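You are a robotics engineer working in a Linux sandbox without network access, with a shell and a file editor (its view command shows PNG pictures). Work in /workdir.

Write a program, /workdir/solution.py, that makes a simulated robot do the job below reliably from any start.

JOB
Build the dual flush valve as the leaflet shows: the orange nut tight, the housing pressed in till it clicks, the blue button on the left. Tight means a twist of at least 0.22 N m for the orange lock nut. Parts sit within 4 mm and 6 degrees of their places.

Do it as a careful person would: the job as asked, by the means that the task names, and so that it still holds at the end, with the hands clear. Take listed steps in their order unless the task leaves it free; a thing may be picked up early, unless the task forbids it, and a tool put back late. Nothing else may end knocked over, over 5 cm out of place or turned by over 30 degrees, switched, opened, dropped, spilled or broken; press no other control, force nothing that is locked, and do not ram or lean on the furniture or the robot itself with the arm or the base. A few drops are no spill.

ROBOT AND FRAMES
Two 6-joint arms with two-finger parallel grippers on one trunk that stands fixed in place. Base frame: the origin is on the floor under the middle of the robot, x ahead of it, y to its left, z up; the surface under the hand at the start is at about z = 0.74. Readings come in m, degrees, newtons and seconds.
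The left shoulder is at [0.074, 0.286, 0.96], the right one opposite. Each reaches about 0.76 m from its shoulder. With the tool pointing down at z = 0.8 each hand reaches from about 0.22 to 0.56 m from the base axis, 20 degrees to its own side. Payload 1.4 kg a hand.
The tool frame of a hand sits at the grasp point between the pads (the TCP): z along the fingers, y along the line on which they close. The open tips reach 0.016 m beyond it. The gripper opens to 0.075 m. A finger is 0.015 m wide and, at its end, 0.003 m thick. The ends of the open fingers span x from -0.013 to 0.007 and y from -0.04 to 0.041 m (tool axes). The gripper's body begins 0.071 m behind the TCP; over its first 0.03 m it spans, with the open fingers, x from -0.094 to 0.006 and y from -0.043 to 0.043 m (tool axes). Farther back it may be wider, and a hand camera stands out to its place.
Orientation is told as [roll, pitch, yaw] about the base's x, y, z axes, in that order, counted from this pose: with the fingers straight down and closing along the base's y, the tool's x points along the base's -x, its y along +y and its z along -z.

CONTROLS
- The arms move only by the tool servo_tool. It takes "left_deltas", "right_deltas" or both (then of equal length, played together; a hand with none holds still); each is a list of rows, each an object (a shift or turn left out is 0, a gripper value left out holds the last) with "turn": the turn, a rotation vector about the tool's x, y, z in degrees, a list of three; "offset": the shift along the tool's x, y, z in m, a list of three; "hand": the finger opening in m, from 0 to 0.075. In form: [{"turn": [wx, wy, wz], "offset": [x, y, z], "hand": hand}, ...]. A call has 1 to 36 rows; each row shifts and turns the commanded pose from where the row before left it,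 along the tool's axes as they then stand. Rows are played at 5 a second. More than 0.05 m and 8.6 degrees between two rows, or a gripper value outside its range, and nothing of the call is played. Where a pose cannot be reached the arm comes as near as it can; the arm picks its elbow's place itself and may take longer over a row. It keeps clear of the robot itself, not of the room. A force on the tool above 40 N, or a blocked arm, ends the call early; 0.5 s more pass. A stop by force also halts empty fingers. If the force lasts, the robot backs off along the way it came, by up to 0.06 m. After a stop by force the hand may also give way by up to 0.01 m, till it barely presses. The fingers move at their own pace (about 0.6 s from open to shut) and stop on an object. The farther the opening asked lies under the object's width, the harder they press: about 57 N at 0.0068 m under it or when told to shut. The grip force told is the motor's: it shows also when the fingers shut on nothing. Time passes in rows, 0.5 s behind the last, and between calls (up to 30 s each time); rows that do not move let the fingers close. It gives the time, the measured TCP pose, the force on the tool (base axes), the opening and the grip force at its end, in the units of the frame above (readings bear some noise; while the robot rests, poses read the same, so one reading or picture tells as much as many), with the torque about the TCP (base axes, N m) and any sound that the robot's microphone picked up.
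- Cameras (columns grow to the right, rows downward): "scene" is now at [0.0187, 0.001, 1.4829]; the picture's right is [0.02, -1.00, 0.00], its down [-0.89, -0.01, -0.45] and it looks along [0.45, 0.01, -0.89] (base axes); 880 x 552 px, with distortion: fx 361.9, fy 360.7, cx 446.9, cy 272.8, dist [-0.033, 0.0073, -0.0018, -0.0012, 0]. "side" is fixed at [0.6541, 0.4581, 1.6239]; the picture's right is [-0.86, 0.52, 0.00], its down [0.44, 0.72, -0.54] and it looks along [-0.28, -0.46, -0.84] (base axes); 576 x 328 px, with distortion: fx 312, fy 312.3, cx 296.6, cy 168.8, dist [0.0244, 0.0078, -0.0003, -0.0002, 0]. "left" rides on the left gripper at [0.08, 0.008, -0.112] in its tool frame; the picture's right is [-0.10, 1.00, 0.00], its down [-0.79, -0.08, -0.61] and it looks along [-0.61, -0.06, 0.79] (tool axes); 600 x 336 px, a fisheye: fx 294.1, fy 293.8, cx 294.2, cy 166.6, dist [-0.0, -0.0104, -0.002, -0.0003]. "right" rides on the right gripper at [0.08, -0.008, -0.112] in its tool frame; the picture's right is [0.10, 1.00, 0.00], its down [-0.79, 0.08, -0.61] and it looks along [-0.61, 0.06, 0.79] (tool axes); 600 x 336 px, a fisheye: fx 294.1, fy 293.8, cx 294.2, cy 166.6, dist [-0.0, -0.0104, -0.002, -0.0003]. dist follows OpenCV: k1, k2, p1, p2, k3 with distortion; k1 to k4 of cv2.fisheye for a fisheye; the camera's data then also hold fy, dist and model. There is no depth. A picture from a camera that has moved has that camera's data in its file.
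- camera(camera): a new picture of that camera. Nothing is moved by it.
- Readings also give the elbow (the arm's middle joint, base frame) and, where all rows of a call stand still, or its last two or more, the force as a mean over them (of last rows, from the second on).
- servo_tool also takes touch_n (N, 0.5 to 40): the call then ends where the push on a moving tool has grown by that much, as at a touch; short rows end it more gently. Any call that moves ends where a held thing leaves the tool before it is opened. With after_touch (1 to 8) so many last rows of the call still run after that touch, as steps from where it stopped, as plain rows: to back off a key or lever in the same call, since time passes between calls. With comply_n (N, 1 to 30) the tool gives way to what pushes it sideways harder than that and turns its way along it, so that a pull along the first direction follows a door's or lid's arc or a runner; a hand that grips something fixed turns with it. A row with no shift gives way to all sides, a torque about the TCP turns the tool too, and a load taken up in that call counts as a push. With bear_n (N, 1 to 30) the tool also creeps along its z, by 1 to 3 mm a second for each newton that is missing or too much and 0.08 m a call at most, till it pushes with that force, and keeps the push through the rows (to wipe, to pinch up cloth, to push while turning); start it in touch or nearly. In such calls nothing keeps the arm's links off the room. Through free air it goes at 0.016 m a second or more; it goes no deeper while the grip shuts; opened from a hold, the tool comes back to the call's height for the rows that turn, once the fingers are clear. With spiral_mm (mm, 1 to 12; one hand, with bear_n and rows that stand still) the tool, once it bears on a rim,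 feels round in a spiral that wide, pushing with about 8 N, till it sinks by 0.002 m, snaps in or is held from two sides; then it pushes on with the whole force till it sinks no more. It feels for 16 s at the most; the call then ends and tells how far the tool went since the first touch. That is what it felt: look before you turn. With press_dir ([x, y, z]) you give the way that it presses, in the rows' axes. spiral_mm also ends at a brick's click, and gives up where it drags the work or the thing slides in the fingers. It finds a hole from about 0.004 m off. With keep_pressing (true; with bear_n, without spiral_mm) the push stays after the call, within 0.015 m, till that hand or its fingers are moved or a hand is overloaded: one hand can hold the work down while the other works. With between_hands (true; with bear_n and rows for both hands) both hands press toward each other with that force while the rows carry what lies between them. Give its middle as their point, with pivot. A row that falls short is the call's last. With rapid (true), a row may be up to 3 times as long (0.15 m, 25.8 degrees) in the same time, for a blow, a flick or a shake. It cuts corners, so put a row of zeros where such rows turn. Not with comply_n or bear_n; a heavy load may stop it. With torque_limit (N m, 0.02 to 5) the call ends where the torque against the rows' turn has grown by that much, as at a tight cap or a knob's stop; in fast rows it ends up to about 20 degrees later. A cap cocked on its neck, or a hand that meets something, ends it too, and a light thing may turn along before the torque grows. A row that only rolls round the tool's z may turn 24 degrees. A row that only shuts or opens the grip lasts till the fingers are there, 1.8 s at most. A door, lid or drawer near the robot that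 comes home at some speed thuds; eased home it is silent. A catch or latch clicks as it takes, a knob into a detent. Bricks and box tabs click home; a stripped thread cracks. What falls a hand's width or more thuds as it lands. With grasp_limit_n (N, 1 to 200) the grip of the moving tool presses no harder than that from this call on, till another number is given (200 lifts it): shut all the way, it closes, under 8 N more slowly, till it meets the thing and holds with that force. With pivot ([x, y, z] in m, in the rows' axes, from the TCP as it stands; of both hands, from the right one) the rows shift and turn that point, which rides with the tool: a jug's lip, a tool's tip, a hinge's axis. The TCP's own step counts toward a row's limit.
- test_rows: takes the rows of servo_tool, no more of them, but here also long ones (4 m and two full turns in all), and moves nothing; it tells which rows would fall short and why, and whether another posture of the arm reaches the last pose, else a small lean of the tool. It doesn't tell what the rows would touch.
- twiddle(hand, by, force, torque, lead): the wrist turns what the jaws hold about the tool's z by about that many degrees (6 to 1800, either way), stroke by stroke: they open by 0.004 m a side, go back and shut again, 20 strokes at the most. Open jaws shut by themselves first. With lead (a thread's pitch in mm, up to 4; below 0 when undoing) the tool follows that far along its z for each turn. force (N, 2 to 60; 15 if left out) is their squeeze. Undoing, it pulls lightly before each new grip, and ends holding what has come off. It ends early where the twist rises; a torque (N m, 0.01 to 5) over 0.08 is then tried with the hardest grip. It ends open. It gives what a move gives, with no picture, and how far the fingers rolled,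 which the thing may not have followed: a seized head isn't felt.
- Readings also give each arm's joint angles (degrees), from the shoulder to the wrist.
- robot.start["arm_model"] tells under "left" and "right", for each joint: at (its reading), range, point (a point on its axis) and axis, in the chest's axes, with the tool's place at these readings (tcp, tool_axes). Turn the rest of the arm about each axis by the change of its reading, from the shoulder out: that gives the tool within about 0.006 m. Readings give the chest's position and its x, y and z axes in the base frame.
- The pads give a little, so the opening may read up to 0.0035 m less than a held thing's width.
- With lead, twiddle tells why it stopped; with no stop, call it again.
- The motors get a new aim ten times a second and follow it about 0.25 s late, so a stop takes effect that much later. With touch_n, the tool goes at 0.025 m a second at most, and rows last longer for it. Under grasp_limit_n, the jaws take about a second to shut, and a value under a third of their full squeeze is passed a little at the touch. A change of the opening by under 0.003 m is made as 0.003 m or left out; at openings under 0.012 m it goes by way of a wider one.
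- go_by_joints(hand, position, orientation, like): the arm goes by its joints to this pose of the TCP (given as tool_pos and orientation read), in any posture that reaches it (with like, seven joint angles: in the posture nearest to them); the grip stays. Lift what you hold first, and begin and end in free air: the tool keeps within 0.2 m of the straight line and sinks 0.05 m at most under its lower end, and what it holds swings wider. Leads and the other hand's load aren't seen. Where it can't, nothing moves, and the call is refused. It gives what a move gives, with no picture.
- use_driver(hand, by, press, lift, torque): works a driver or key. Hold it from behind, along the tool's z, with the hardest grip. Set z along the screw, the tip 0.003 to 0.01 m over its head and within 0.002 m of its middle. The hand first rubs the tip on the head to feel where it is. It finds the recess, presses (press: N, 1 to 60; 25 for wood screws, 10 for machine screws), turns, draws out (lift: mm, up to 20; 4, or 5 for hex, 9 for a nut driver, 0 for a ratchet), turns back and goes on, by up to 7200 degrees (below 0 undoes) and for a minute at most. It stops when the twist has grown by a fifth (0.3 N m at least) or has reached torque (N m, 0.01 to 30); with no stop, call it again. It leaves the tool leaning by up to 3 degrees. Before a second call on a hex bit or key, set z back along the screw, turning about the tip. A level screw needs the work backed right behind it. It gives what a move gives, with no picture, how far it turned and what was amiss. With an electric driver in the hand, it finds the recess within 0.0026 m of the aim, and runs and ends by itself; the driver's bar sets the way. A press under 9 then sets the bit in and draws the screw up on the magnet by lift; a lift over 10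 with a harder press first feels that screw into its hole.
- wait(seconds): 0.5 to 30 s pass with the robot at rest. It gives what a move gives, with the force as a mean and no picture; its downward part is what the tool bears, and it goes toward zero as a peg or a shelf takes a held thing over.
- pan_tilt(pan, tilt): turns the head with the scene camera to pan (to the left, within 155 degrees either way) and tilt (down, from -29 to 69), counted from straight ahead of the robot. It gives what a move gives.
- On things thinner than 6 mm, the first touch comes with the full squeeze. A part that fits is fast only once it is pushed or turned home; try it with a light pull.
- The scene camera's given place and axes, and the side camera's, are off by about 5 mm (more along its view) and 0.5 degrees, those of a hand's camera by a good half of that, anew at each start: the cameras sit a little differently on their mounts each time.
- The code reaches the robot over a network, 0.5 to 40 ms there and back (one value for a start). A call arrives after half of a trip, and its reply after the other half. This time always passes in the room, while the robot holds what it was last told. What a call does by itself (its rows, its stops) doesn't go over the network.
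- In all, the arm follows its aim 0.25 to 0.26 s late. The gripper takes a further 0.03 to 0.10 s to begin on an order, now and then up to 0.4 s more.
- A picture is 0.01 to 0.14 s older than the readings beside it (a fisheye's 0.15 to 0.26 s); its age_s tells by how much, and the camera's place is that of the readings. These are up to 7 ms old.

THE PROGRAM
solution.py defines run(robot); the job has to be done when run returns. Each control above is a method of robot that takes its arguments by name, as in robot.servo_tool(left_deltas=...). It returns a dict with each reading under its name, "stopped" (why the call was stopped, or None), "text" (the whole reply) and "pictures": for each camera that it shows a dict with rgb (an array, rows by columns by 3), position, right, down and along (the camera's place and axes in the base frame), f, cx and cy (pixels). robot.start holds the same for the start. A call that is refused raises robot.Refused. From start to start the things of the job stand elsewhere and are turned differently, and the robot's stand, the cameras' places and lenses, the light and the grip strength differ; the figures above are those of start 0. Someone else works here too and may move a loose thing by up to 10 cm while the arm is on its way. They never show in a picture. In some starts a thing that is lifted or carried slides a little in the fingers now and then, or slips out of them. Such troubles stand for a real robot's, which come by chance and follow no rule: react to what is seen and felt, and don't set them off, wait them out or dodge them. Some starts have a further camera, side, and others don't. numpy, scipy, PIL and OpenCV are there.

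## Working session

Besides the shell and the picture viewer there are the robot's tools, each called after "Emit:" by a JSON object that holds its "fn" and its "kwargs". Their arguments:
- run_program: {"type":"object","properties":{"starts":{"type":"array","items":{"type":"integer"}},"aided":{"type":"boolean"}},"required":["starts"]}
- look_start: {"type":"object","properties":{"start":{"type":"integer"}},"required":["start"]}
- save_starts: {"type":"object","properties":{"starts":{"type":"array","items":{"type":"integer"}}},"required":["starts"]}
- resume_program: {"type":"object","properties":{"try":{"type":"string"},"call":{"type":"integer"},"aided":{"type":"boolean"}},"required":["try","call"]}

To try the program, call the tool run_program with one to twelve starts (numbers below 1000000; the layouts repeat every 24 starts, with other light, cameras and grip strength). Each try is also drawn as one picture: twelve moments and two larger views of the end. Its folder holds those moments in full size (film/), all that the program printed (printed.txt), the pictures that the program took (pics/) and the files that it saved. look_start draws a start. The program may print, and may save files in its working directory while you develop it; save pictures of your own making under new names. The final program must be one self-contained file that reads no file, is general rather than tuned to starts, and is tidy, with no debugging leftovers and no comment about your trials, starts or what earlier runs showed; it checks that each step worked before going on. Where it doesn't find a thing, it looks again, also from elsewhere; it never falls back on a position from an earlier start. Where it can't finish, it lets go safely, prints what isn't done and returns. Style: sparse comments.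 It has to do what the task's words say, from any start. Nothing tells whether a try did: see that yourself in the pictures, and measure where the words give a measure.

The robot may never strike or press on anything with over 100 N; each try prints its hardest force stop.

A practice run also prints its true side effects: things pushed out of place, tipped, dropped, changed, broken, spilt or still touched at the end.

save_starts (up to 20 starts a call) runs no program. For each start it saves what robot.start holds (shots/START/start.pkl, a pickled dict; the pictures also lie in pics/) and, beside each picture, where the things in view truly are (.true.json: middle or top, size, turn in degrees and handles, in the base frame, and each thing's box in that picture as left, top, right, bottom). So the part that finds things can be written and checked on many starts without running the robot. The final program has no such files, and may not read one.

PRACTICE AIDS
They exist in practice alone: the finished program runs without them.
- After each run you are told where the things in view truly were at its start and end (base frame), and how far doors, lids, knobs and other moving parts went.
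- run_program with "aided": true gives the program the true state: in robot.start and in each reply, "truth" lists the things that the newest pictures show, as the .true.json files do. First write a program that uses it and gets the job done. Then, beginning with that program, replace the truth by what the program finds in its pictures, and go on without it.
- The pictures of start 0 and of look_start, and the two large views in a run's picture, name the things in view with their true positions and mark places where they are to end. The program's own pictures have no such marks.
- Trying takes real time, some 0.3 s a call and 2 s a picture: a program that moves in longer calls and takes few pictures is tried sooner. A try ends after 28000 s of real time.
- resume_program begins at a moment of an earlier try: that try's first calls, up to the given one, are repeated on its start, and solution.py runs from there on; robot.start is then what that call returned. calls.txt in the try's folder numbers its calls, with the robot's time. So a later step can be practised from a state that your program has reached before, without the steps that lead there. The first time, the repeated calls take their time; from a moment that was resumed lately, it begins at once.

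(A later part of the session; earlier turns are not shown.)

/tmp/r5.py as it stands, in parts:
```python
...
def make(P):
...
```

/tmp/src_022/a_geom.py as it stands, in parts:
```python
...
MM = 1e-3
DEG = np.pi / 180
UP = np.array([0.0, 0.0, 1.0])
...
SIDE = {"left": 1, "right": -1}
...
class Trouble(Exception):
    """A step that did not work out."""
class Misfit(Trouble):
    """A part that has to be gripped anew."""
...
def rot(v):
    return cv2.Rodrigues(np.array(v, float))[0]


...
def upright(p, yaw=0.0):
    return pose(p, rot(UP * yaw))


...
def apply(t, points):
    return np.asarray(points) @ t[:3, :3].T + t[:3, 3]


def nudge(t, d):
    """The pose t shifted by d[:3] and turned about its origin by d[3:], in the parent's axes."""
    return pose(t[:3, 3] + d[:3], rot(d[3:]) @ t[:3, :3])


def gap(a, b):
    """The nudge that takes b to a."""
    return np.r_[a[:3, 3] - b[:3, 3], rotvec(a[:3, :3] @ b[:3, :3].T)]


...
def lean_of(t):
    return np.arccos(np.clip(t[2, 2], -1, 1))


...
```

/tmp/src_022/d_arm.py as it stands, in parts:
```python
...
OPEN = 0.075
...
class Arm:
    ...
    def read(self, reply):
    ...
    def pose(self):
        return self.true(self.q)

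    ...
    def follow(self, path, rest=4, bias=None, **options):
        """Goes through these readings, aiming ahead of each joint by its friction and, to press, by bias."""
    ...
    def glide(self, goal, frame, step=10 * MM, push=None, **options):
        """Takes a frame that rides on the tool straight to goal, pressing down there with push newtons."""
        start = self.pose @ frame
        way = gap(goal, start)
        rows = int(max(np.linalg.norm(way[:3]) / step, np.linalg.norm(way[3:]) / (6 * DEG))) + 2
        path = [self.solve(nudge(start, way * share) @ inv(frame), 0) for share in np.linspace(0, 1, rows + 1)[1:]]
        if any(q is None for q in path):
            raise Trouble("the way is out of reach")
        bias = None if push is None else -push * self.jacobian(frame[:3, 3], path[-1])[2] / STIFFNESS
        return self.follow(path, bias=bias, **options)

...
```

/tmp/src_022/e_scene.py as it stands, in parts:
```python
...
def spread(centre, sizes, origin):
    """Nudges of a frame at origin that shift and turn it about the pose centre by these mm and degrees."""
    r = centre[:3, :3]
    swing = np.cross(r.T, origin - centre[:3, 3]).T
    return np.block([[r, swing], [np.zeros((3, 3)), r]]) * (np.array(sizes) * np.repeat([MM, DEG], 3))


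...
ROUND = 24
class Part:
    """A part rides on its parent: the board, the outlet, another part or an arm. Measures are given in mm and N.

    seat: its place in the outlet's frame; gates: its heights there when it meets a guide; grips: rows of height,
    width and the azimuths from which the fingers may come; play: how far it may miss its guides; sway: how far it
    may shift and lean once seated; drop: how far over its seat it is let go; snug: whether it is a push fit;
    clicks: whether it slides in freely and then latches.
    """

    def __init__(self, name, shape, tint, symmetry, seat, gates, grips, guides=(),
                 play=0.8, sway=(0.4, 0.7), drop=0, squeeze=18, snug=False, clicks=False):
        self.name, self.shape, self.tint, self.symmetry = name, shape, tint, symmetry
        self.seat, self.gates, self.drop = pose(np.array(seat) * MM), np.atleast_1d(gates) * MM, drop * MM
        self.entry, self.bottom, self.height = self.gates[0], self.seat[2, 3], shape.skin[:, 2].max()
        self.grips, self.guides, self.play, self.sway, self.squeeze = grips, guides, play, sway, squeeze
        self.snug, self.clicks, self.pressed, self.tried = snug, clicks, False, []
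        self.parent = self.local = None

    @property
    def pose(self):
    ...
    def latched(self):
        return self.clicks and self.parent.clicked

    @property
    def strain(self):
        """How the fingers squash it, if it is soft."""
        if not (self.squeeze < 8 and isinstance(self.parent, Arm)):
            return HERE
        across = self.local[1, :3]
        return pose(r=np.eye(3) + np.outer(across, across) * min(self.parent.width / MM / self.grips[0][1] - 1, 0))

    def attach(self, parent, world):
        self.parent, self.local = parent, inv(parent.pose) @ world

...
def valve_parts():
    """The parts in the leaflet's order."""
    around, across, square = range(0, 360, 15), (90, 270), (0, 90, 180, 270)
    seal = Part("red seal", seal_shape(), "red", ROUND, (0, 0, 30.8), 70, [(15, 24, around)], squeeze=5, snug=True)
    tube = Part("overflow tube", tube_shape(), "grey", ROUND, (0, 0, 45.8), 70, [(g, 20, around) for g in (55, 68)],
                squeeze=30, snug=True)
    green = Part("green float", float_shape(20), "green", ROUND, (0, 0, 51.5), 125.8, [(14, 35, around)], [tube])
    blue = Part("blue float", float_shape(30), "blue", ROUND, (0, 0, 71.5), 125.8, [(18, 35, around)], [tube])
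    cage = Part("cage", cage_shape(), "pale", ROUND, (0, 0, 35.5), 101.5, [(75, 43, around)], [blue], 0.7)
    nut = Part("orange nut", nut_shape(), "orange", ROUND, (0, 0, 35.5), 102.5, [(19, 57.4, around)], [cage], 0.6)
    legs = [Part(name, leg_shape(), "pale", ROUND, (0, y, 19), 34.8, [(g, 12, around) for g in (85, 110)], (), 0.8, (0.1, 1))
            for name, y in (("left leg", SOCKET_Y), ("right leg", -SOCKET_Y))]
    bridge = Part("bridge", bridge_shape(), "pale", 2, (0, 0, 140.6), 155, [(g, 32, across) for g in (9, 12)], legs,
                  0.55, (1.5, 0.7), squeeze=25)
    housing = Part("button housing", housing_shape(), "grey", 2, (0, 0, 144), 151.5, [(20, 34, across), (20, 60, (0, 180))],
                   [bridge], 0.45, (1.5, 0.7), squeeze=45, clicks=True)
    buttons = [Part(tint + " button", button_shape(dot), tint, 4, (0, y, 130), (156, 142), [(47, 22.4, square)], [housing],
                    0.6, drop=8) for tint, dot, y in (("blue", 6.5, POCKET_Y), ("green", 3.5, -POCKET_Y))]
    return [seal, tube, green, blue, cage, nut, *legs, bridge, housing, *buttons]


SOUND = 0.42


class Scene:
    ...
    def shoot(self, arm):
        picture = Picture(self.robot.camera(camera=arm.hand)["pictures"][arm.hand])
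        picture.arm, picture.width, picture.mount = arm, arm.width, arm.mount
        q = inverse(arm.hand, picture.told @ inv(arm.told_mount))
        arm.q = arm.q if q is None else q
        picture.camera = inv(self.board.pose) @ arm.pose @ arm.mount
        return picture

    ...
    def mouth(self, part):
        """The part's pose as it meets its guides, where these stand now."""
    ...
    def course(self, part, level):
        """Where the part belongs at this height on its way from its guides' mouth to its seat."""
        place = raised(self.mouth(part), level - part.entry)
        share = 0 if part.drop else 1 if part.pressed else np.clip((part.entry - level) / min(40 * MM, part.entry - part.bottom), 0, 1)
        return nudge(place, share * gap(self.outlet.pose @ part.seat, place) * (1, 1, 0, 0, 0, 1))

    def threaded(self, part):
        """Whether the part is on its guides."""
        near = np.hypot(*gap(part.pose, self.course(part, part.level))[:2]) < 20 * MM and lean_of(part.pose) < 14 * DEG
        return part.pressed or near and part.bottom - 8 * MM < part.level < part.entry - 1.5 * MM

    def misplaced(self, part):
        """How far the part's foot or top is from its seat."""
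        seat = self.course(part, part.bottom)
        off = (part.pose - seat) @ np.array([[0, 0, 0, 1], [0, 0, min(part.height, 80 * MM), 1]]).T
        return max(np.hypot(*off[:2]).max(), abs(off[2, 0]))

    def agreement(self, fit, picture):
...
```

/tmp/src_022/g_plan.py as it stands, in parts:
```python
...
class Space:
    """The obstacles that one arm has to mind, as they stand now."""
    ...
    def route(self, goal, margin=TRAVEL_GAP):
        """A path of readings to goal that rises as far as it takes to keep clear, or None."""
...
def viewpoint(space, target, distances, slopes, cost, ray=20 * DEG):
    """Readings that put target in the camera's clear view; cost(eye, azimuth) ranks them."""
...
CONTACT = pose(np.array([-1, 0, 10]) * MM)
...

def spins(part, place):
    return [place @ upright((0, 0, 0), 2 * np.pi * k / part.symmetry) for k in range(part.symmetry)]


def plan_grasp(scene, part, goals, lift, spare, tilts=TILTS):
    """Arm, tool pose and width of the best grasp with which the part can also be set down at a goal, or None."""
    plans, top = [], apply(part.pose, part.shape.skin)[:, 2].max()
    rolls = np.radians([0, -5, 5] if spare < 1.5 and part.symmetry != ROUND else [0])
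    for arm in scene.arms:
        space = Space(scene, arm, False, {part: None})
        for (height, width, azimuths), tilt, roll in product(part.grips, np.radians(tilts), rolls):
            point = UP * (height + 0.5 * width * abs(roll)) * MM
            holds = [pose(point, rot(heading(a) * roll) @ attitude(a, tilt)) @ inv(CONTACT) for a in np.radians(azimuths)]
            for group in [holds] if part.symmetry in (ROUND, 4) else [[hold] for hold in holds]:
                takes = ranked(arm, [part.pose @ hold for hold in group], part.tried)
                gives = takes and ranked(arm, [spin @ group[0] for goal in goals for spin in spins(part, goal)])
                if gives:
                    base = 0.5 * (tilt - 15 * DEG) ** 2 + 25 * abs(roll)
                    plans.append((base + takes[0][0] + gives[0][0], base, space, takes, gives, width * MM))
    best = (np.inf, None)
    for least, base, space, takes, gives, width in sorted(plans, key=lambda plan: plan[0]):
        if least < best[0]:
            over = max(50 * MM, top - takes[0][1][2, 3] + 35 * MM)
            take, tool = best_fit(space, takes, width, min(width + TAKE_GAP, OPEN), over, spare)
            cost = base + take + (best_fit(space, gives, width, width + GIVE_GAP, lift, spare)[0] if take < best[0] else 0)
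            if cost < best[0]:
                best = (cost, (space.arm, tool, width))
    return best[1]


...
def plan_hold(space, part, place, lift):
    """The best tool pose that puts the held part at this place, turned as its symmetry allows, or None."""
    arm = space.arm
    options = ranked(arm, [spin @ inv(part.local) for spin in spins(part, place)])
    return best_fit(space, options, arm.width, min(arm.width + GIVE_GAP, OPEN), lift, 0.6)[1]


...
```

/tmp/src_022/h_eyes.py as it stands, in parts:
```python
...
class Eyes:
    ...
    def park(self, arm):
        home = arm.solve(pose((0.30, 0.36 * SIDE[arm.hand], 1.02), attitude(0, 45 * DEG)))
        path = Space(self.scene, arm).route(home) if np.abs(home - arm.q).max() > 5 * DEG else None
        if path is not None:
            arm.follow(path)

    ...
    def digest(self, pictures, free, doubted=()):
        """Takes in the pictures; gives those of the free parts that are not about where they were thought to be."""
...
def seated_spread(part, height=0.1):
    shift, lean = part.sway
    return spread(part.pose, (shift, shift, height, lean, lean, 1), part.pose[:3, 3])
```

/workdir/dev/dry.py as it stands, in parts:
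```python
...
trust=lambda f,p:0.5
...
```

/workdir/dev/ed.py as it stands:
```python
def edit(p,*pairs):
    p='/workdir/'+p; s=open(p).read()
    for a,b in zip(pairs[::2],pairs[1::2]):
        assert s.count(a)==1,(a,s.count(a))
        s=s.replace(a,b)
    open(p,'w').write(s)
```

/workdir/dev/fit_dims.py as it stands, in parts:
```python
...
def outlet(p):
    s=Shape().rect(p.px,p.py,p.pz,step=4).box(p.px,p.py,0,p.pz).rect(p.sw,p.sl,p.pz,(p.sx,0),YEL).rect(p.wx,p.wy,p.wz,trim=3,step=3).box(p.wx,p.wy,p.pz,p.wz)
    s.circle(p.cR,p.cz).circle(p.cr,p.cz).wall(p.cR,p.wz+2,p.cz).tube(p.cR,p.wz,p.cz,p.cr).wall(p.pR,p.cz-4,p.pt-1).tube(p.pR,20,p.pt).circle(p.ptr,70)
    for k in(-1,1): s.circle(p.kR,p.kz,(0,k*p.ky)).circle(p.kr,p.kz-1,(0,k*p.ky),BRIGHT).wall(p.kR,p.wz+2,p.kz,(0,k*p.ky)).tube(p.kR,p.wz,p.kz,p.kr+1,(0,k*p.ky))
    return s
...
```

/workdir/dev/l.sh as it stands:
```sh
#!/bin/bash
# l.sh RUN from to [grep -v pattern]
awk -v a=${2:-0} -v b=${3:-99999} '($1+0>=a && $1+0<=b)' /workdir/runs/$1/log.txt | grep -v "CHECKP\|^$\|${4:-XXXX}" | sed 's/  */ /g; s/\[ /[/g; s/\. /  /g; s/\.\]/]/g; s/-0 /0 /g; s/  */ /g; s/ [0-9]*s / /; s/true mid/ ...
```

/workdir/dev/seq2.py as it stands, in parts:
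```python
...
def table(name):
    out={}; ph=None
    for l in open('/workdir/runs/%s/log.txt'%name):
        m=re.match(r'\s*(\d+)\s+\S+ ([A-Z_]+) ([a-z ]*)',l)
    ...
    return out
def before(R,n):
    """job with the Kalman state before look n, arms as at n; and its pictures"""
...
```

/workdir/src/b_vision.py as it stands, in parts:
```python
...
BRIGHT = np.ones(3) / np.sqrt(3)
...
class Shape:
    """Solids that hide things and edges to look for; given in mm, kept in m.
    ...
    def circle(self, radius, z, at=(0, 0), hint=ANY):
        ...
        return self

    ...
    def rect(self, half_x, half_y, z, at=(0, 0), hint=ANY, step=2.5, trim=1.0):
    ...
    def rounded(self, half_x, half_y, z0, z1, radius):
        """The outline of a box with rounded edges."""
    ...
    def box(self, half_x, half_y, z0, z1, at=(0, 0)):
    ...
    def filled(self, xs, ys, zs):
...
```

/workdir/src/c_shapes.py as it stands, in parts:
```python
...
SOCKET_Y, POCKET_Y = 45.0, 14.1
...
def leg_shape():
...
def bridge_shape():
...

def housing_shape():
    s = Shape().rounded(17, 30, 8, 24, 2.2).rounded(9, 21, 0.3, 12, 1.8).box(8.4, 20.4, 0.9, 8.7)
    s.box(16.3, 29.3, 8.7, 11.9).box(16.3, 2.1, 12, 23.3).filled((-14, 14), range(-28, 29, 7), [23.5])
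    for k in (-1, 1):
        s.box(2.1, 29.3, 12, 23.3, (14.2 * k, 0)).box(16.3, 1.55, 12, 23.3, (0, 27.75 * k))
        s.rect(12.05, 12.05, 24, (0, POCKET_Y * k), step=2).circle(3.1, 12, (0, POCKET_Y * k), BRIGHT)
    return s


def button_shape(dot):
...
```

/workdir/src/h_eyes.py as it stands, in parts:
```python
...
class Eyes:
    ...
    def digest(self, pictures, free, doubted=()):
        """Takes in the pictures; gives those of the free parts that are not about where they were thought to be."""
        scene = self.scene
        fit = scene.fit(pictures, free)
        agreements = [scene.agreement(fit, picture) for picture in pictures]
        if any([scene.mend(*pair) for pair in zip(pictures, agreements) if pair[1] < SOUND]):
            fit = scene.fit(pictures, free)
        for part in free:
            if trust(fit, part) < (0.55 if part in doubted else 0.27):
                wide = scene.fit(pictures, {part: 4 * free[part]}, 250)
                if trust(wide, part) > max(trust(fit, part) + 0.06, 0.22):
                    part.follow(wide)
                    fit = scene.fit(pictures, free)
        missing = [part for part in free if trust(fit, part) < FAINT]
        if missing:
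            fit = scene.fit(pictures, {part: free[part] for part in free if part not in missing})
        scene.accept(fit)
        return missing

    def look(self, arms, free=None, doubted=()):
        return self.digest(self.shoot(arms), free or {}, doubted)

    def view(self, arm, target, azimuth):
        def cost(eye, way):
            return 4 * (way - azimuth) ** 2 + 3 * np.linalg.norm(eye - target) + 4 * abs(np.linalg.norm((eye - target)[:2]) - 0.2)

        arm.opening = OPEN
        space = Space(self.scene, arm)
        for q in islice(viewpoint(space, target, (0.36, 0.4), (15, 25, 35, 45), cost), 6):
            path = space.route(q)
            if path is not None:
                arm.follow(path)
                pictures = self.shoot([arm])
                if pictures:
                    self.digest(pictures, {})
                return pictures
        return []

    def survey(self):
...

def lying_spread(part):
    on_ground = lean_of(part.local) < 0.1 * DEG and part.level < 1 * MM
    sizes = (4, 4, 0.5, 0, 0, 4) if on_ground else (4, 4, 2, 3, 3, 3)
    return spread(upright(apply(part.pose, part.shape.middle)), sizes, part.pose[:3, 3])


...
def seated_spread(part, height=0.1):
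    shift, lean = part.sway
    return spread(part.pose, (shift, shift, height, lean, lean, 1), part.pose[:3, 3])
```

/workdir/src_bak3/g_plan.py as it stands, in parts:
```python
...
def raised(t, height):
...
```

```bash
cd /workdir && W=150 dev/l.sh 022_start44 40 225 'fit \|wide\|search\|^ *[0-9]* \(over\|green\|blue\|cage\|orange\|left\|right\|bridge\|button\)' | grep -v " g \[\|INSTALL\|FETCH\|RECOVER" | head -75; W=150 dev/l.sh 022_start47 42 54 'fit \|wide'
```

```text
 40 red seal 140/0.62/0.62 [122.9 217.4 0 0 0 0 ] T [123 217 7] tilt 0 yaw 66.0 err [-0.1 0.4 0.4]
 42 red seal 138/0.60/0.60 [122.9 217.1 0 0 0 0 ] T [123 217 7] tilt 0 yaw 66.0 err [-0.1 0.1 0.4]
 44 red seal 135/0.51/0.51 [122.7 217.1 0.1 0 0 0 ] T [123 217 7] tilt 0 yaw 66.0 err [-0.3 0.1 0.5]
 46 settle 2 0.8 [-0.8 -0.6 -0.1 -0.4 0.1 0.1]
 47 fingers left 0.0 -> 27.0 5.1
 47 TROUBLE the fingers missed it
 48 fingers left 41.0 -> 40.7 0.1
 49 PICK red seal left [[0.63 0.15 0.77] az -45 t 30] 0.0240
 51 red seal 145/0.60/0.60 [123.1 218.5 0 0 0 0 ] T [123 216 7] tilt 0 yaw 57.0 err [0.1 2.5 0.4]
 53 red seal 143/0.59/0.59 [122.8 218.5 0 0 0 0 ] T [123 216 7] tilt 0 yaw 57.0 err [-0.2 2.5 0.4]
 55 red seal 142/0.54/0.54 [123.1 218.3 0 0 0 0 ] T [123 216 7] tilt 0 yaw 57.0 err [0.1 2.3 0.4]
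 56 settle 1 0.3 [-0.1 0 0.3 -0.3 -0.3 0 ]
 57 fingers left 0.0 -> 27.4 4.3
 57 TROUBLE the fingers missed it
 58 fingers left 41.4 -> 41.4 0.1
 59 PICK red seal left [[0.63 0.14 0.77] az 30 t 40] 0.0240
 62 red seal 140/0.64/0.64 [122.9 217.1 0 0 0 0 ] T [123 217 7] tilt 0 yaw 63.0 err [-0.1 0.1 0.4]
 64 red seal 140/0.52/0.52 [122.7 216.7 0.2 0 0 0 ] T [123 217 7] tilt 0 yaw 63.0 err [-0.3 -0.3 0.6]
 66 red seal 136/0.45/0.43 [122 216.2 0.4 0 0 0 ] T [123 217 7] tilt 0 yaw 63.0 err [-1 -0.8 0.8]
 67 settle 1 0.5 [0 -0.4 -0.5 -0.2 0.6 -0.8]
 68 fingers left 0.0 -> 26.2 5.9
 70 red seal 137/0.34/0.30 [132.8 213.5 111 -5.2 3.7 -0.3] T [126 214 119] tilt 1 yaw 65.0 err [6.1 0 -0.7]
 70 INSERT red seal
 70 PRESENT red seal
 71 OBSERVE red seal 
 72 THREAD red seal 0.0700 0.0308
 72 ALIGN red seal 0.0700
 74 red seal 255/0.40/0.34 [-4.9 4.3 101.7 1.7 -3 -75 ] T [-3 6 109] tilt 6 yaw -10.0 err [-1.7 -2.1 0.1]
 77 red seal 254/0.42/0.39 [-1.6 -2.2 88.6 0.4 0 -75.4] T [0 -1 95] tilt 4 yaw -10.0 err [-1.6 -1.2 1 ]
 79 settle 1 0.9 [0 0.7 -0.9 0.1 0.2 0.2]
 81 red seal 248/0.42/0.39 [1.5 -0.1 75.6 0.4 0.5 -74.9] T [3 2 82] tilt 4 yaw -10.0 err [-1.5 -2 1 ]
 81 aligned [1.5 -0.1 5.6 -0.5 0.4 0.1]
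 81 PLUNGE red seal 0.0700
 83 plunged [0.1 0 69.4 0.8 0.4 -75 ] F [-6.6 4.8 5 ]
 83 DRIVE red seal 0.0308 
 90 red seal 238/0.52/0.50 [3.5 2 70.1 1 -0.3 -74.1] T [4 2 77] tilt 1 yaw -11.0 err [-0.4 0 0.5]
 91 ALIGN red seal 0.0700
 93 red seal 238/0.54/0.52 [-0.3 -0.9 75.4 0.2 -0.1 -75.1] T [0 -1 83] tilt 1 yaw -12.0 err [-0.3 0.1 -0.2]
 96 settle 3 0.7 [0.6 -0.3 1.1 0.3 -0.8 -1 ]
 98 red seal 234/0.52/0.51 [1.3 -0.9 76.2 -0.6 -0.7 -76.1] T [1 -1 83] tilt 1 yaw -13.0 err [0.2 0 0.6]
 98 aligned [1.3 -0.9 6.2 0.7 -0.6 -1.1]
 98 PLUNGE red seal 0.0700
 99 plunged [-1.2 0 65.7 0.2 -1.1 -76 ] F [-1.7 2.4 3.7]
 99 DRIVE red seal 0.0308 
 107 red seal 214/0.48/0.46 [0.3 -0.2 65.3 6.7 -9.2 -74.3] T [1 -1 72] tilt 10 yaw -10.0 err [0.2 -0.4 0.6]
 107 PRESS red seal 
 107 DRIVE red seal 0.0168 
 127 MISSING red seal
 127 TROUBLE it cannot be made out in the fingers
 128 RELEASE red seal
 128 LET_GO red seal 0.0742
 129 fingers left 40.4 -> 40.7 0.1
 132 MISSING red seal
 132 LOSE red seal
 132 SURVEY
 175 red seal [1.4 0.7 55.2 -2.4 -4.2 0 ] T [1 0 63] tilt 5 yaw -10.0 err [0.1 0.2 -0.4]
 175 overflow tube [21.8 -114.9 0 0 0 0.1] T [22 -115 40] tilt 0 yaw -55.0 err [-0.2 0.1 0 ]
 175 green float [-94.7 113.2 0 0 0 0 ] T [-94 113 10] tilt 0 yaw -29.0 err [-0.7 0.2 0 ]
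 175 blue float [-181.6 217.7 -4.3 -18.7 0.2 0.1] T [-186 216 10] tilt 18 yaw 87.0 err [-0.4 1.7 -0.1]
 175 cage [8.1 205.3 0 0 0 0 ] T [11 204 41] tilt 0 yaw -104.0 err [-2.9 1.3 0 ]
 175 orange nut [3.6 328 0 0 0 0 ] T [5 327 9] tilt 0 yaw -2.0 err [-1.4 1 0.5]
 175 left leg [64.9 -240.4 0 0 0 0.1] T [65 -240 68] tilt 0 yaw -90.0 err [-0.1 -0.4 0 ]
 175 right leg [65.7 -300.7 0 0 0 0.1] T [65 -300 68] tilt 0 yaw -90.0 err [0.7 -0.7 0 ]
 175 bridge [-115.5 -74.8 0 0 0 19.2] T [-115 -75 5] tilt 0 yaw -71.0 err [-0.5 0.2 0.5]
 175 button housing [-154.9 -265.1 0 0 0 171.1] T [-155 -265 12] tilt 0 yaw 81.0 err [0.1 -0.1 0.1]
 175 blue button [66.1 -114.5 0 0 0 2 ] T [65 -115 24] tilt 0 yaw -90.0 err [1.1 0.5 0 ]
 175 green button [20.7 -277.8 0 0 0 67.7] T [20 -278 24] tilt 0 yaw -22.0 err [0.7 0.2 0 ]
 175 PICK red seal right [[0.51 -0.07 0.83] az 30 t 24] 0.0240
 178 red seal 169/0.67/0.67 [1.3 0.9 55.1 -2.5 -4.4 0 ] T [1 0 63] tilt 5 yaw -10.0 err [0 0.3 -0.5]
 180 red seal 171/0.46/0.46 [1.1 0.8 55.5 -2.9 -4.7 0 ] T [1 0 63] tilt 5 yaw -10.0 err [-0.2 0.2 -0.2]
 182 red seal 167/0.41/0.41 [1.1 0.6 55.9 -0.6 -3.6 0.1] T [1 0 63] tilt 5 yaw -10.0 err [0 0.1 0.3]
 188 settle 6 2.1 [0 -0.3 -2.1 4.1 -1 -0.3]
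 189 fingers right 0.0 -> 28.9 3.0
 189 TROUBLE the fingers missed it
 190 fingers right 42.9 -> 42.6 0.0
 42 g [-1 1.5 1.9 0.2 0.1 0.1] F [-0.6 -0.9 1.9]
 43 red seal 132/0.56/0.56 [-97.4 53 -0.1 0 0 -0.1] T [-97 53 7] tilt 0 yaw -176.0 err [-0.4 0 0.3]
 49 settle 6 2.6 [-0.1 -0.6 -2.6 -0.4 -0.3 0.2]
 50 REPLY stopped in row 9 (right hand): the held thing left the tool; the commanded pose is now the measured one stopped in row 9 (right hand): the h
 51 RESET right
 51 TROUBLE the right arm was held up: stopped in row 9 (right hand): the held thing left the tool; the commanded pose is now the measured one
 51 RECOVER red seal 
 52 fingers right 31.5 -> 31.2 0.0
 53 g [0.1 -2 -7.8 -0.8 0.5 0 ] F [0.3 0 -3.2]
 53 INSTALL red seal 
 53 FETCH red seal
 53 PICK red seal left [[0.31 0.09 0.77] az -45 t 10] 0.0240
```

```bash
cd /workdir && for s in 26 43 44 47; do n=$(grep "TROUBLE it is not in its place" runs/022_start$s/log.txt | head -1 | awk '{print $1}'); echo "== $s $n"; W=135 dev/l.sh 022_start$s $((n-14)) $((n)) 'settle\|wide\|fit \|DRIVE\|INSTALL\|FETCH\|RECOVER' | tail -13; done
```

```text
== 26 1090
1080 plunged [0.4 -13.9 150 0.8 -0.4 0.7] F [-6.2 3.2 -0.8]
1081 g [0.5 -0.4 -0.6 0.1 0.3 0.1] [0.3 -14.8 145.9 0.4 -0.1 0 ] F [11.9 -3.8 1.5] push 0
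1084 green button 63/0.51/0.42 [-2.1 -9.9 139.8 0.3 -6.7 -1.1] T [-3 -13 164] tilt 0 yaw -91.0 err [1 0.3 -0.4]
1084 button housing 119/0.42/0.42 [-1.9 -0.1 143.9 0.6 1.9 0.2] T [-2 1 156] tilt 1 yaw -91.0 err [0.2 -0.7 0 ]
1085 g [0 0.6 0.3 0.4 0.1 0 ] [-1.7 -12.8 136.5 0.1 -0.4 0.1] F [9.3 -4.4 0.6] push 0
1086 RELEASE green button
1086 LET_GO green button 0.0610
1087 fingers left 40.7 -> 40.5 0.0
1088 g [-1.2 -0.8 1 -0.2 -0.4 -0.1] F [-9 3.9 -4.3]
1090 green button 113/0.29/0.24 [-2 -13.9 129.7 -0.1 -0.5 0.2] T [-11 -14 154] tilt 5 yaw -90.0 err [9 -0.1 -0.3]
1090 button housing 94/0.42/0.36 [-11.2 -2 144 -0.4 3.6 0 ] T [-12 0 156] tilt 5 yaw -91.0 err [0.7 -1.2 0.1]
1090 TROUBLE it is not in its place
1090 PICK green button right [[0.51 -0.04 0.94] az -91 t -30] 0.0224
== 43 1148
1139 aligned [0.1 0.7 3.5 3 -0.2 0.2]
1139 PLUNGE green button 0.1420
1140 plunged [-7.2 -6.6 139.4 0.7 -3 -0.5] F [-9.6 3.1 -1.4]
1141 g [0.5 -0.9 -0.7 0 0 -0.2] [-6.5 -6.8 135.2 0 0 -1 ] F [12.7 -5.6 3.5] push 0
1144 green button 61/0.45/0.42 [-8 -8.5 134 0.3 2.2 -0.6] T [-8 -6 158] tilt 1 yaw 88.0 err [0.1 -1.6 0 ]
1144 button housing 130/0.49/0.49 [-7 7.3 143.7 -2.2 -0.1 179.1] T [-8 8 156] tilt 1 yaw 89.0 err [0.5 -0.7 -0.2]
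1144 RELEASE green button
1144 LET_GO green button 0.0610
1145 fingers left 40.4 -> 40.1 0.1
1146 g [-0.7 0 1.9 0 -0.1 0.1] F [-7.2 2.8 -1.4]
1148 green button 122/0.40/0.38 [-9.3 -9.6 130.9 -3.5 -2.4 -1.6] T [-11 -14 154] tilt 5 yaw 90.0 err [0.3 3.4 0.9]
1148 button housing 165/0.43/0.43 [-10 1 143.2 -5.6 0.3 178.1] T [-11 1 156] tilt 5 yaw 90.0 err [-0.2 0.1 -0.7]
1148 TROUBLE it is not in its place
== 44 1098
1090 g [1.2 -0.3 3.7 0.4 0.2 -0.1] [4.2 13.9 139.7 0.2 -0.4 -0.2] F [8.1 5.4 2.6] push 0
1091 g [-3.5 -1.5 -2.4 -0.2 1 0.1] [-0.5 12.7 133.8 1 0.2 0.1] F [1.4 1.1 0.7] push 3
1094 blue button 75/0.56/0.44 [-0.3 10.7 134 1.5 0.6 -0.1] T [1 11 158] tilt 1 yaw -92.0 err [-0.7 -0.1 0 ]
1094 button housing 205/0.57/0.57 [-0.4 -2.5 144.2 0.8 -0.2 178.9] T [0 -3 156] tilt 0 yaw 88.0 err [-0.2 0.5 0.3]
1094 RELEASE blue button
1094 LET_GO blue button 0.0610
1095 fingers right 40.4 -> 40.3 0.1
1096 g [0.8 -0.6 2.2 0.2 0.1 0 ] F [-11.3 -6.5 -5.4]
1098 blue button 139/0.56/0.53 [-0.1 11.9 130.7 2.1 1.9 -0.6] T [2 13 154] tilt 1 yaw -91.0 err [-1.2 -0.3 0.6]
1098 button housing 241/0.54/0.51 [0.8 -0.1 144.2 1 -0.2 178.4] T [1 -1 156] tilt 1 yaw 89.0 err [0 0.9 0.3]
1098 TROUBLE it is not in its place
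1098 DONE blue button [-0.1 11.9 130 2.1 1.9 -0.6] off 2.7 T [2 13 154] tilt 1 yaw -91.0 err [-1.2 -0.3 0 ] cpu 171 real 3837
1098 PICK green button right [[0.52 -0.34 0.8 ] az -22 t 50] 0.0224
== 47 855
 845 PLUNGE blue button 0.1420
 847 plunged [-4.1 15.4 139.3 0.2 1.3 89.8] F [-4.5 -2.8 -0.4]
 848 g [-1.4 0.6 -2.2 -0.2 0.3 0.1] [-4.7 16.1 133.6 0.3 0.2 90.5] F [8.5 7.5 1.4] push 0
 851 blue button 68/0.56/0.46 [-5.7 17.3 132.4 0.5 0.4 90.3] T [-7 18 156] tilt 2 yaw -179.0 err [1.5 -0.6 0.4]
 851 button housing 243/0.51/0.48 [-5.4 2.9 143.9 -1.4 0.5 -178.9] T [-7 3 156] tilt 1 yaw 91.0 err [1.3 0.1 0 ]
 851 RELEASE blue button
 851 LET_GO blue button 0.0610
 852 fingers right 40.4 -> 40.3 0.1
 853 g [-0.2 -0.6 0.5 0.1 -0.3 -0.1] F [-9.2 -6 -4.1]
 855 blue button 138/0.54/0.52 [-3.8 15.7 129.9 3.4 -1.8 90.5] T [-2 14 154] tilt 0 yaw -179.0 err [-0.3 1 -0.1]
 855 button housing 208/0.59/0.59 [-0.3 -0.5 144 0.5 0.7 -178.8] T [-1 0 156] tilt 0 yaw 91.0 err [0.8 -0.3 0.1]
 855 TROUBLE it is not in its place
 855 PICK blue button left [[0.41 0.04 0.94] az 0 t 17] 0.0224
```

```bash
cd /workdir && grep -c "" runs/022_start*/log.txt | tr '\n' ' '; echo; n=$(grep "out of reach" runs/022_start43/log.txt | head -1 | awk '{print $1}'); W=150 dev/l.sh 022_start43 $((n-6)) $((n+14)) 'settle\|wide\|fit \|DRIVE\|INSTALL\|FETCH\|RECOVER' | head -24; echo; n=$(grep "no room" runs/022_start47/log.txt | head -1 | awk '{print $1}');  W=330 dev/l.sh 022_start47 $((n-3)) $((n+1)) 'settle\|wide\|fit \|DRIVE\|INSTALL\|FETCH\|RECOVER\|search' | tail -8; echo;  n=$(grep "left the tool" runs/022_start44/log.txt | head -1 | awk '{print $1}');  W=200 dev/l.sh 022_start44 $((n-3)) $((n+2)) 'settle\|wide\|fit \|DRIVE\|INSTALL\|FETCH\|RECOVER\|search' | tail -12; grep "bridge" runs/022_start44/log.txt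 | awk -v n=$n '$1>n' | head -4 | cut -c1-170
```

```text
runs/022_start24/log.txt:1550 runs/022_start26/log.txt:1453 runs/022_start27/log.txt:1395 runs/022_start28/log.txt:1336 runs/022_start29/log.txt:1787 runs/022_start31/log.txt:1840 runs/022_start37/log.txt:1939 runs/022_start41/log.txt:1369 runs/022_start42/log.txt:1535 runs/022_start43/log.txt:1522 runs/022_start44/log.txt:1618 runs/022_start47/log.txt:1293 
 365 orange nut 166/0.49/0.45 [5 -3.1 88.2 -10.7 7.7 -30.1] T [3 -2 98] tilt 14 yaw -59.0 err [0.2 0.2 -0.6]
 365 cage 319/0.43/0.40 [0.2 0.1 35.4 1.1 -0.4 -45.1] T [2 -1 77] tilt 0 yaw 96.0 err [-1 0.9 -0.6]
 365 CENTRE orange nut 
 366 g [1.7 -1.6 4.4 -0.4 -0.5 -0.2] [2.8 -1.8 92.6 -0.5 0.4 -30.2] F [-9.5 6.7 -0.7]
 369 orange nut 207/0.51/0.49 [2.7 -0.8 91.2 -4.7 3.4 -30.3] T [2 0 100] tilt 7 yaw -60.0 err [-0.1 -0.2 0.6]
 369 cage 289/0.47/0.45 [0.3 -0.3 35.5 1.5 -0.3 -45.1] T [1 0 77] tilt 1 yaw 95.0 err [0.4 -0.6 -0.6]
 369 TROUBLE the way is out of reach
 370 g [-0.2 0.9 -5.3 0.1 0.7 0.1] F [0.2 -0.2 -3.3]
 370 INSERT orange nut
 370 PRESENT orange nut
 370 OBSERVE orange nut 
 373 orange nut 199/0.52/0.50 [3 -1 89.9 -6.8 4.6 -30.5] T [2 0 99] tilt 9 yaw -60.0 err [-0.1 -0.3 0.3]
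 373 cage 308/0.50/0.47 [0.4 -0.7 35.4 0.8 0.2 -45.1] T [1 0 77] tilt 0 yaw 95.0 err [0 -0.5 -0.6]
 373 TROUBLE the way is out of reach
 374 g [0.4 0.3 -3.8 -0.3 0.8 0 ] F [0.3 1.1 -3.3]
 374 INSERT orange nut
 374 PRESENT orange nut
 374 OBSERVE orange nut 
 377 orange nut 208/0.53/0.50 [1.1 0.6 85 -6.6 4 -30.6] T [0 1 94] tilt 8 yaw -60.0 err [0 0.3 0.4]
 377 cage 301/0.48/0.47 [0.2 -0.3 35.4 0.1 0.7 -45.1] T [0 1 77] tilt 0 yaw 95.0 err [0.2 -0.8 -0.6]
 377 TROUBLE the way is out of reach
 378 g [-0.3 0.1 -2.7 -0.2 0.4 -0.1] F [0.8 -0.2 -4.4]
 378 RELEASE orange nut
 378 LET_GO orange nut 0.1000

 174 overflow tube 406/0.52/0.52 [0.3 0.2 45.7 0 0 -0.2] T [0 0 86] tilt 0 yaw -31.0 err [0.3 0.2 -0.3]
 174 DONE overflow tube [0.3 0.2 45.8 0 0 -0.2] off 0.4 T [0 0 86] tilt 0 yaw -31.0 err [0.3 0.2 -0.2] cpu 61 real 770
 174 PICK green float right [[0.26 0.21 0.77] az 75 t 20] 0.0350
 176 REPLY None right hand out of reach, approached as far as the arm can: row 10 (row 10: the arm would meet the other arm; short by 0.005 m and 1.0 degrees)
 177 RESET right
 177 TROUBLE the right arm was held up: no room
 178 g [0 0.8 3 0.3 -0.1 0 ] F [-3.4 -9.8 -0.7]
 178 PICK green float right [[0.26 0.21 0.77] az 105 t 20] 0.0350

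 851 fingers left 0.0 -> 31.2 21.4
 852 REPLY stopped in row 7 (left hand): the held thing left the tool; the commanded pose is now the measured one stopped in row 7 (left hand): the held thing left the tool; the commanded pose is now 
 853 RESET left
 853 TROUBLE the left arm was held up: stopped in row 7 (left hand): the held thing left the tool; the commanded pose is now the measured one
 853 LOSE bridge
 854 fingers left 14.0 -> 14.1 0.0
 853 1618s RECOVER bridge 
 853 1618s LOSE bridge
 855 1622s INSTALL bridge 
 897 1737s   search bridge 1 0.73 [-118.  -71.    1.] 10s
```

```bash
cd /workdir
python - <<'EOF'
exec(open('dev/ed.py').read())
edit('src/c_shapes.py','''def housing_shape():
    s = Shape().rounded(17, 30, 8, 24, 2.2).rounded(9, 21, 0.3, 12, 1.8).box(8.4, 20.4, 0.9, 8.7)
    s.box(16.3, 29.3, 8.7, 11.9).box(16.3, 2.1, 12, 23.3).filled((-14, 14), range(-28, 29, 7), [23.5])
    for k in (-1, 1):
        s.box(2.1, 29.3, 12, 23.3, (14.2 * k, 0)).box(16.3, 1.55, 12, 23.3, (0, 27.75 * k))
        s.rect(12.05, 12.05, 24, (0, POCKET_Y * k), step=2).circle(3.1, 12, (0, POCKET_Y * k), BRIGHT)
    return s''','''def housing_shape(s, z):
    """Adds the housing to a shape, with its foot at this height."""
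    floor, rim = z + 12, z + 23.3
    s.rounded(17, 30, z + 8, z + 24, 2.2).rounded(9, 21, z + 0.3, floor, 1.8).box(8.4, 20.4, z + 0.9, z + 8.7)
    s.box(16.3, 29.3, z + 8.7, floor - 0.1).box(16.3, 2.1, floor, rim).filled((-14, 14), range(-28, 29, 7), [rim + 0.2])
    for k in (-1, 1):
        s.box(2.1, 29.3, floor, rim, (14.2 * k, 0)).box(16.3, 1.55, floor, rim, (0, 27.75 * k))
        s.rect(12.05, 12.05, z + 24, (0, POCKET_Y * k), step=2).circle(3.1, floor, (0, POCKET_Y * k), BRIGHT)
    return s''')

edit('src/e_scene.py','''    seat: its place in the outlet's frame; gates: its heights there when it meets a guide; grips: rows of height,
    width and the azimuths from which the fingers may come; play: how far it may miss its guides; sway: how far it
    may shift and lean once seated; drop: how far over its seat it is let go; snug: whether it is a push fit;
    clicks: whether it slides in freely and then latches.
    """

    def __init__(self, name, shape, tint, symmetry, seat, gates, grips, guides=(),
                 play=0.8, sway=(0.4, 0.7), drop=0, squeeze=18, snug=False, clicks=False):''','''    seat: its place in the outlet's frame; gates: its heights there when it meets a guide; grips: rows of height,
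    width and the azimuths from which the fingers may come, the best first; play: how far it may miss its guides;
    sway: how far it may shift and lean at rest; drop: how far over its seat it is let go; span: how far from its
    middle it is guided; snug: a push fit; wobbly: may stay leaning when pushed; joins: what it makes with its
    guide once it has latched.
    """

    def __init__(self, name, shape, tint, symmetry, seat, gates, grips, guides=(), play=0.8, sway=(0.4, 0.7),
                 drop=0, squeeze=18, span=0, snug=False, wobbly=False, joins=None):''',
'''        self.snug, self.clicks, self.pressed, self.tried = snug, clicks, False, []
''','''        self.span, self.snug, self.soft, self.wobbly, self.joins = span * MM, snug, squeeze < 8, wobbly, joins
        self.pressed, self.tried = False, []
''',
'''        return self.clicks and self.parent.clicked
''','''        return self.joins and self.parent.clicked
''',
'''        if not (self.squeeze < 8 and isinstance(self.parent, Arm)):''','''        if not (self.soft and isinstance(self.parent, Arm)):''',
'''    def attach(self, parent, world):''','''    def past(self, gate):
        """Whether both ends of its foot are well through a gate."""
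        return self.level + abs(self.pose[2, 1]) * self.span < gate - (3.5 if self.joins else 2.5) * MM

    def spins(self, place):
        return [place @ upright((0, 0, 0), 2 * np.pi * k / self.symmetry) for k in range(self.symmetry)]

    def spun_like(self, place, other):
        """The place turned, as far as the part's symmetry allows, like the other pose."""
        return max(self.spins(place), key=lambda spun: spun[:3, 0] @ other[:3, 0])

    def attach(self, parent, world):''',
'''    legs = [Part(name, leg_shape(), "pale", ROUND, (0, y, 19), 34.8, [(g, 12, around) for g in (85, 110)], (), 0.8, (0.1, 1))
            for name, y in (("left leg", SOCKET_Y), ("right leg", -SOCKET_Y))]
    bridge = Part("bridge", bridge_shape(), "pale", 2, (0, 0, 140.6), 155, [(g, 32, across) for g in (9, 12)], legs,
                  0.55, (1.5, 0.7), squeeze=25)
    housing = Part("button housing", housing_shape(), "grey", 2, (0, 0, 144), 151.5, [(20, 34, across), (20, 60, (0, 180))],
                   [bridge], 0.45, (1.5, 0.7), squeeze=45, clicks=True)
    buttons = [Part(tint + " button", button_shape(dot), tint, 4, (0, y, 130), (156, 142), [(47, 22.4, square)], [housing],
                    0.6, drop=8) for tint, dot, y in (("blue", 6.5, POCKET_Y), ("green", 3.5, -POCKET_Y))]
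''','''    legs = [Part(name, leg_shape(), "pale", ROUND, (0, y, 19), 34.8, [(g, 12, around) for g in (85, 110)],
                 sway=(0.04, 0.2), wobbly=True) for name, y in (("left leg", SOCKET_Y), ("right leg", -SOCKET_Y))]
    on_legs = {"guides": legs, "play": 0.55, "sway": (0.4, 0.2), "span": SOCKET_Y, "wobbly": True}
    bridge = Part("bridge", bridge_shape(), "pale", 2, (0, 0, 140.6), 155, [(g, 32, across) for g in (9, 12)],
                  squeeze=35, **on_legs)
    top = Part("bridge with housing", housing_shape(bridge_shape(), 3.4), "grey", 2, (0, 0, 140.6), 155,
               [(23.4, 34, across), (23.4, 60, (0, 180))], squeeze=45, **on_legs)
    housing = Part("button housing", housing_shape(Shape(), 0), "grey", 2, (0, 0, 144), 151.5,
                   [(20, 34, across), (20, 60, (0, 180))], [bridge], 0.45, (1.5, 0.7), squeeze=45, span=21, joins=top)
    buttons = [Part(tint + " button", button_shape(dot), tint, 4, (0, y, 130), (156, 142),
                    [(g, 23, square) for g in (40, 43.5, 47)], [top], 0.6, drop=8, squeeze=25)
               for tint, dot, y in (("blue", 6.5, POCKET_Y), ("green", 3.5, -POCKET_Y))]
''',
'''        place = raised(self.mouth(part), level - part.entry)
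        share = 0 if part.drop else 1 if part.pressed else np.clip((part.entry - level) / min(40 * MM, part.entry - part.bottom), 0, 1)
        return nudge(place, share * gap(self.outlet.pose @ part.seat, place) * (1, 1, 0, 0, 0, 1))
''','''        place, begin = raised(self.mouth(part), level - part.entry), part.entry - 3 * MM
        run = min(8 * MM if any(guide.wobbly for guide in part.guides) else 40 * MM, begin - part.bottom)
        share = 1 if part.pressed else np.clip((begin - level) / run, 0, 1)
        return nudge(place, share * gap(self.outlet.pose @ part.seat, place) * (1, 1, 0, 0, 0, not part.drop))

    def base(self, part):
        """What carries the part once it is seated."""
        return part.guides[0] if part.drop else self.outlet

    def home(self, part):
        """The part's pose on its seat, turned about as it is now."""
        frame, base = self.outlet.pose, self.base(part)
        if base is not self.outlet:
            frame = base.spun_like(base.pose, frame) @ inv(base.seat)
        return part.spun_like(frame @ part.seat, part.pose)

    def join(self, part):
        """Replaces a latched part and its guide by the one thing that they now make."""
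        whole, at = part.joins, self.parts.index(part)
        whole.attach(part.parent, raised(part.pose, whole.bottom - part.bottom))
        part.parent.held = whole
        self.parts[at - 1:at + 1] = [whole]
''',
'''        return part.pressed or near and part.bottom - 8 * MM < part.level < part.entry - 1.5 * MM
''','''        return part.pressed or near and part.level > part.bottom - 8 * MM and part.past(part.entry)
''',
'''        seat = self.course(part, part.bottom)
        off = (part.pose - seat) @ np.array([[0, 0, 0, 1], [0, 0, min(part.height, 80 * MM), 1]]).T
        return max(np.hypot(*off[:2]).max(), abs(off[2, 0]))
''','''        ends = np.array([[0, 0, 0.7 * part.height * bool(part.drop), 1], [0, 0, min(part.height, 80 * MM), 1]])
        off = (part.pose - self.home(part)) @ ends.T
        return max(np.hypot(*off[:2]).max(), abs(off[2, 0]))

    def seated(self, part, allowed=3.6 * MM):
        return part.parent is self.base(part) and self.misplaced(part) < allowed and part.pressed == part.snug and not part.joins
''')

edit('src/g_plan.py','''def spins(part, place):
    return [place @ upright((0, 0, 0), 2 * np.pi * k / part.symmetry) for k in range(part.symmetry)]


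''','',
'''        for (height, width, azimuths), tilt, roll in product(part.grips, np.radians(tilts), rolls):
            point = UP * (height + 0.5 * width * abs(roll)) * MM
''','''        for (rank, (height, width, azimuths)), tilt, roll in product(enumerate(part.grips), np.radians(tilts), rolls):
            point = UP * (height + 0.5 * width * abs(roll) + 6 * abs(np.sin(tilt)) * part.soft) * MM
''',
'''for spin in spins(part, goal)])''','''for spin in part.spins(goal)])''',
'''                    base = 0.5 * (tilt - 15 * DEG) ** 2 + 25 * abs(roll)''','''                    base = 0.5 * (tilt - 15 * DEG) ** 2 + 25 * abs(roll) + 0.7 * rank''',
'''for spin in spins(part, place)])''','''for spin in part.spins(place)])''')

edit('src/d_arm.py','''            raise Trouble("the way is out of reach")''','''            raise Misfit("the way is out of reach")''')

edit('src/h_eyes.py','''            if trust(fit, part) < (0.55 if part in doubted else 0.27):
                wide = scene.fit(pictures, {part: 4 * free[part]}, 250)
                if trust(wide, part) > max(trust(fit, part) + 0.06, 0.22):
                    part.follow(wide)
                    fit = scene.fit(pictures, free)
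''','''            so_far = trust(fit, part)
            if so_far < (0.55 if part in doubted else 0.27) and self.reconsider(part, pictures, free[part], so_far):
                fit = scene.fit(pictures, free)
''',
'''    def look(self, arms, free=None, doubted=()):
        return self.digest(self.shoot(arms), free or {}, doubted)

    def view(self, arm, target, azimuth):
        def cost(eye, way):
            return 4 * (way - azimuth) ** 2 + 3 * np.linalg.norm(eye - target) + 4 * abs(np.linalg.norm((eye - target)[:2]) - 0.2)

        arm.opening = OPEN
        space = Space(self.scene, arm)
        for q in islice(viewpoint(space, target, (0.36, 0.4), (15, 25, 35, 45), cost), 6):
            path = space.route(q)
            if path is not None:
                arm.follow(path)
                pictures = self.shoot([arm])
                if pictures:
                    self.digest(pictures, {})
                return pictures
        return []
''','''    def reconsider(self, part, pictures, sizes, so_far):
        """Searches more widely for the part, and moves it if it shows clearly better elsewhere."""
        def attempt(local, sizes, tries):
            part.local = local
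            fit = scene.fit(pictures, {part: sizes()}, tries)
            results.append((trust(fit, part), fit))

        scene, kept, results = self.scene, part.local, []
        perched = part.wobbly and part.parent is scene.outlet
        attempt(kept, lambda: (16 if perched and np.abs(sizes).max() < 0.02 else 4) * sizes, 250)
        if perched and scene.misplaced(part) > MM:
            attempt(inv(scene.outlet.pose) @ scene.home(part), lambda: seated_spread(part), 30)
        if part.parent in self.arms and max(so_far, results[0][0]) < 0.45:
            for angle in np.radians([-12, 12, -25, 25, -38, 38, -52, 52, -68, 68]):
                turned = CONTACT @ pose(r=rot((0, angle, 0))) @ inv(CONTACT) @ kept
                attempt(turned, lambda: spread(part.parent.pose @ CONTACT, (3, 0.5, 3, 1.5, 6, 1.5), part.pose[:3, 3]), 50)
        part.local, (best, fit) = kept, max(results, key=lambda result: result[0])
        if best > max(so_far + 0.06, 0.22):
            part.follow(fit)
        return part.local is not kept

    def look(self, arms, free=None, doubted=()):
        return self.digest(self.shoot(arms), free or {}, doubted)

    def on_seats(self, parts):
        """Spreads for seated parts. Wobbly ones that are about upright have come to rest on their seats."""
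        for part in parts:
            if part.wobbly and self.scene.seated(part, 2.5 * MM):
                part.attach(self.scene.outlet, self.scene.home(part))
        return {part: seated_spread(part) for part in parts}

    def aim_camera(self, arm, target, azimuth, distances=(0.36, 0.4), slopes=(15, 25, 35, 45)):
        def cost(eye, way):
            return 4 * (way - azimuth) ** 2 + 3 * np.linalg.norm(eye - target) + 4 * abs(np.linalg.norm((eye - target)[:2]) - 0.2)

        arm.opening = OPEN
        space = Space(self.scene, arm)
        paths = map(space.route, islice(viewpoint(space, target, distances, slopes, cost), 6))
        path = next((path for path in paths if path is not None), None)
        return path is not None and arm.follow(path)

    def view(self, arm, target, azimuth):
        pictures = self.shoot([arm]) if self.aim_camera(arm, target, azimuth) else []
        if pictures:
            self.digest(pictures, {})
        return pictures

    def inspect(self, parts):
        """Looks at seated parts from both sides; gives those that are not there."""
        target = np.mean([apply(part.pose, part.shape.middle) for part in parts], axis=0)
        for arm in self.arms:
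            self.park(arm)
        arms = [arm for arm in self.arms if self.aim_camera(arm, target, -45 * DEG * SIDE[arm.hand], (0.25, 0.3), (45, 55, 65))]
        if not arms:
            raise Trouble("it cannot be looked at")
        return self.look(arms, self.on_seats(parts), parts)
''',
'''def lying_spread(part):
    on_ground = lean_of(part.local) < 0.1 * DEG and part.level < 1 * MM
    sizes = (4, 4, 0.5, 0, 0, 4) if on_ground else (4, 4, 2, 3, 3, 3)
''','''def lying_spread(part, shift):
    on_ground = lean_of(part.local) < 0.1 * DEG and part.level < 1 * MM
    sizes = (shift, shift, 0.5, 0, 0, 4) if on_ground else (shift, shift, 0.7 * shift, 3, 3, 3)
''',
'''(shift, shift, height, lean, lean, 1)''','''(shift, shift, height, lean, lean, 2 * lean)''')
EOF
cat dev/dry.py
```

```text
"""Dry run of the logic with ideal kinematics and no vision."""
import os,sys; os.makedirs('/tmp/dry',exist_ok=True); os.chdir('/workdir')
exec(open('/workdir/dev/t3.py').read().split('for s in map')[0])
from fake import Fake
truths={s:truth(s) for s in map(int,sys.argv[1:])}
os.chdir('/tmp/dry'); 
exec(open('/workdir/dev/debug.py').read())
Eyes.shoot=lambda j,arms:[]
Scene.fit_mount=lambda *a:True
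Scene.shoot=lambda *a:None
def _identify(j,pics,wanted):
    sc=j.scene; T=truths[S]; P={p.name:p for p in sc.parts}
    for t in T:
        p=P.get(NAMES.get(t['name'],t['name']))
        if p and not p.parent: p.attach(sc.board,upright((*t['centre'][:2],.74 if t['foot_top_z'][0]<.745 and t['tilt']<2 else .749),(t['yaw']+90)*DEG))
    for p,h in zip(sc.parts[6:8],HOLDERS):
        if not p.parent: p.attach(sc.board,sc.board.pose@pose((h[0]*MM,h[1]*MM,0)))
Eyes.identify=_identify
_i3=Eyes.__init__
def _i4(j,robot):
    _i3(j,robot); j.lost=set(); o=[t for t in truths[S] if 'outlet' in t['name']]; o=o[0]['centre'] if o else (.51,-.07); j.scene.state[-6:]=[o[0],o[1],0]*2
Eyes.__init__=_i4
trust=lambda f,p:0.5
_overlay=lambda f:None
LAG*=1e-3
class F(Fake):
    def reply(s):
        r=Fake.reply(s); j=_S['job']
        for h in HANDS:
            r[h+'_grasp_force']=0
            if s.w[h]==0: r[h+'_grip_width']=_S.get('w',0.02)
            nut=j.parts[5]
            if nut.parent and nut.level<NUT_HOME+.3*MM: _S['tw']=_S.get('tw',0)+.02; r[h+'_wrist_torque']=[0,0,_S['tw']]
        return r
    def go_by_joints(s,**k): return s.reply()
_wrap(Fitter,'pick',None,lambda j,p,a,t,w:_S.update(w=w))
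for S in truths:
    if os.path.exists('log.txt'): os.remove('log.txt')
    _S.update(n=0,tw=0); t0=time.time(); run(F(globals(),r.start)); print(S,'calls',_S['n'],'%.0fs'%(time.time()-t0)); os.rename('log.txt','log%d.txt'%S)
```

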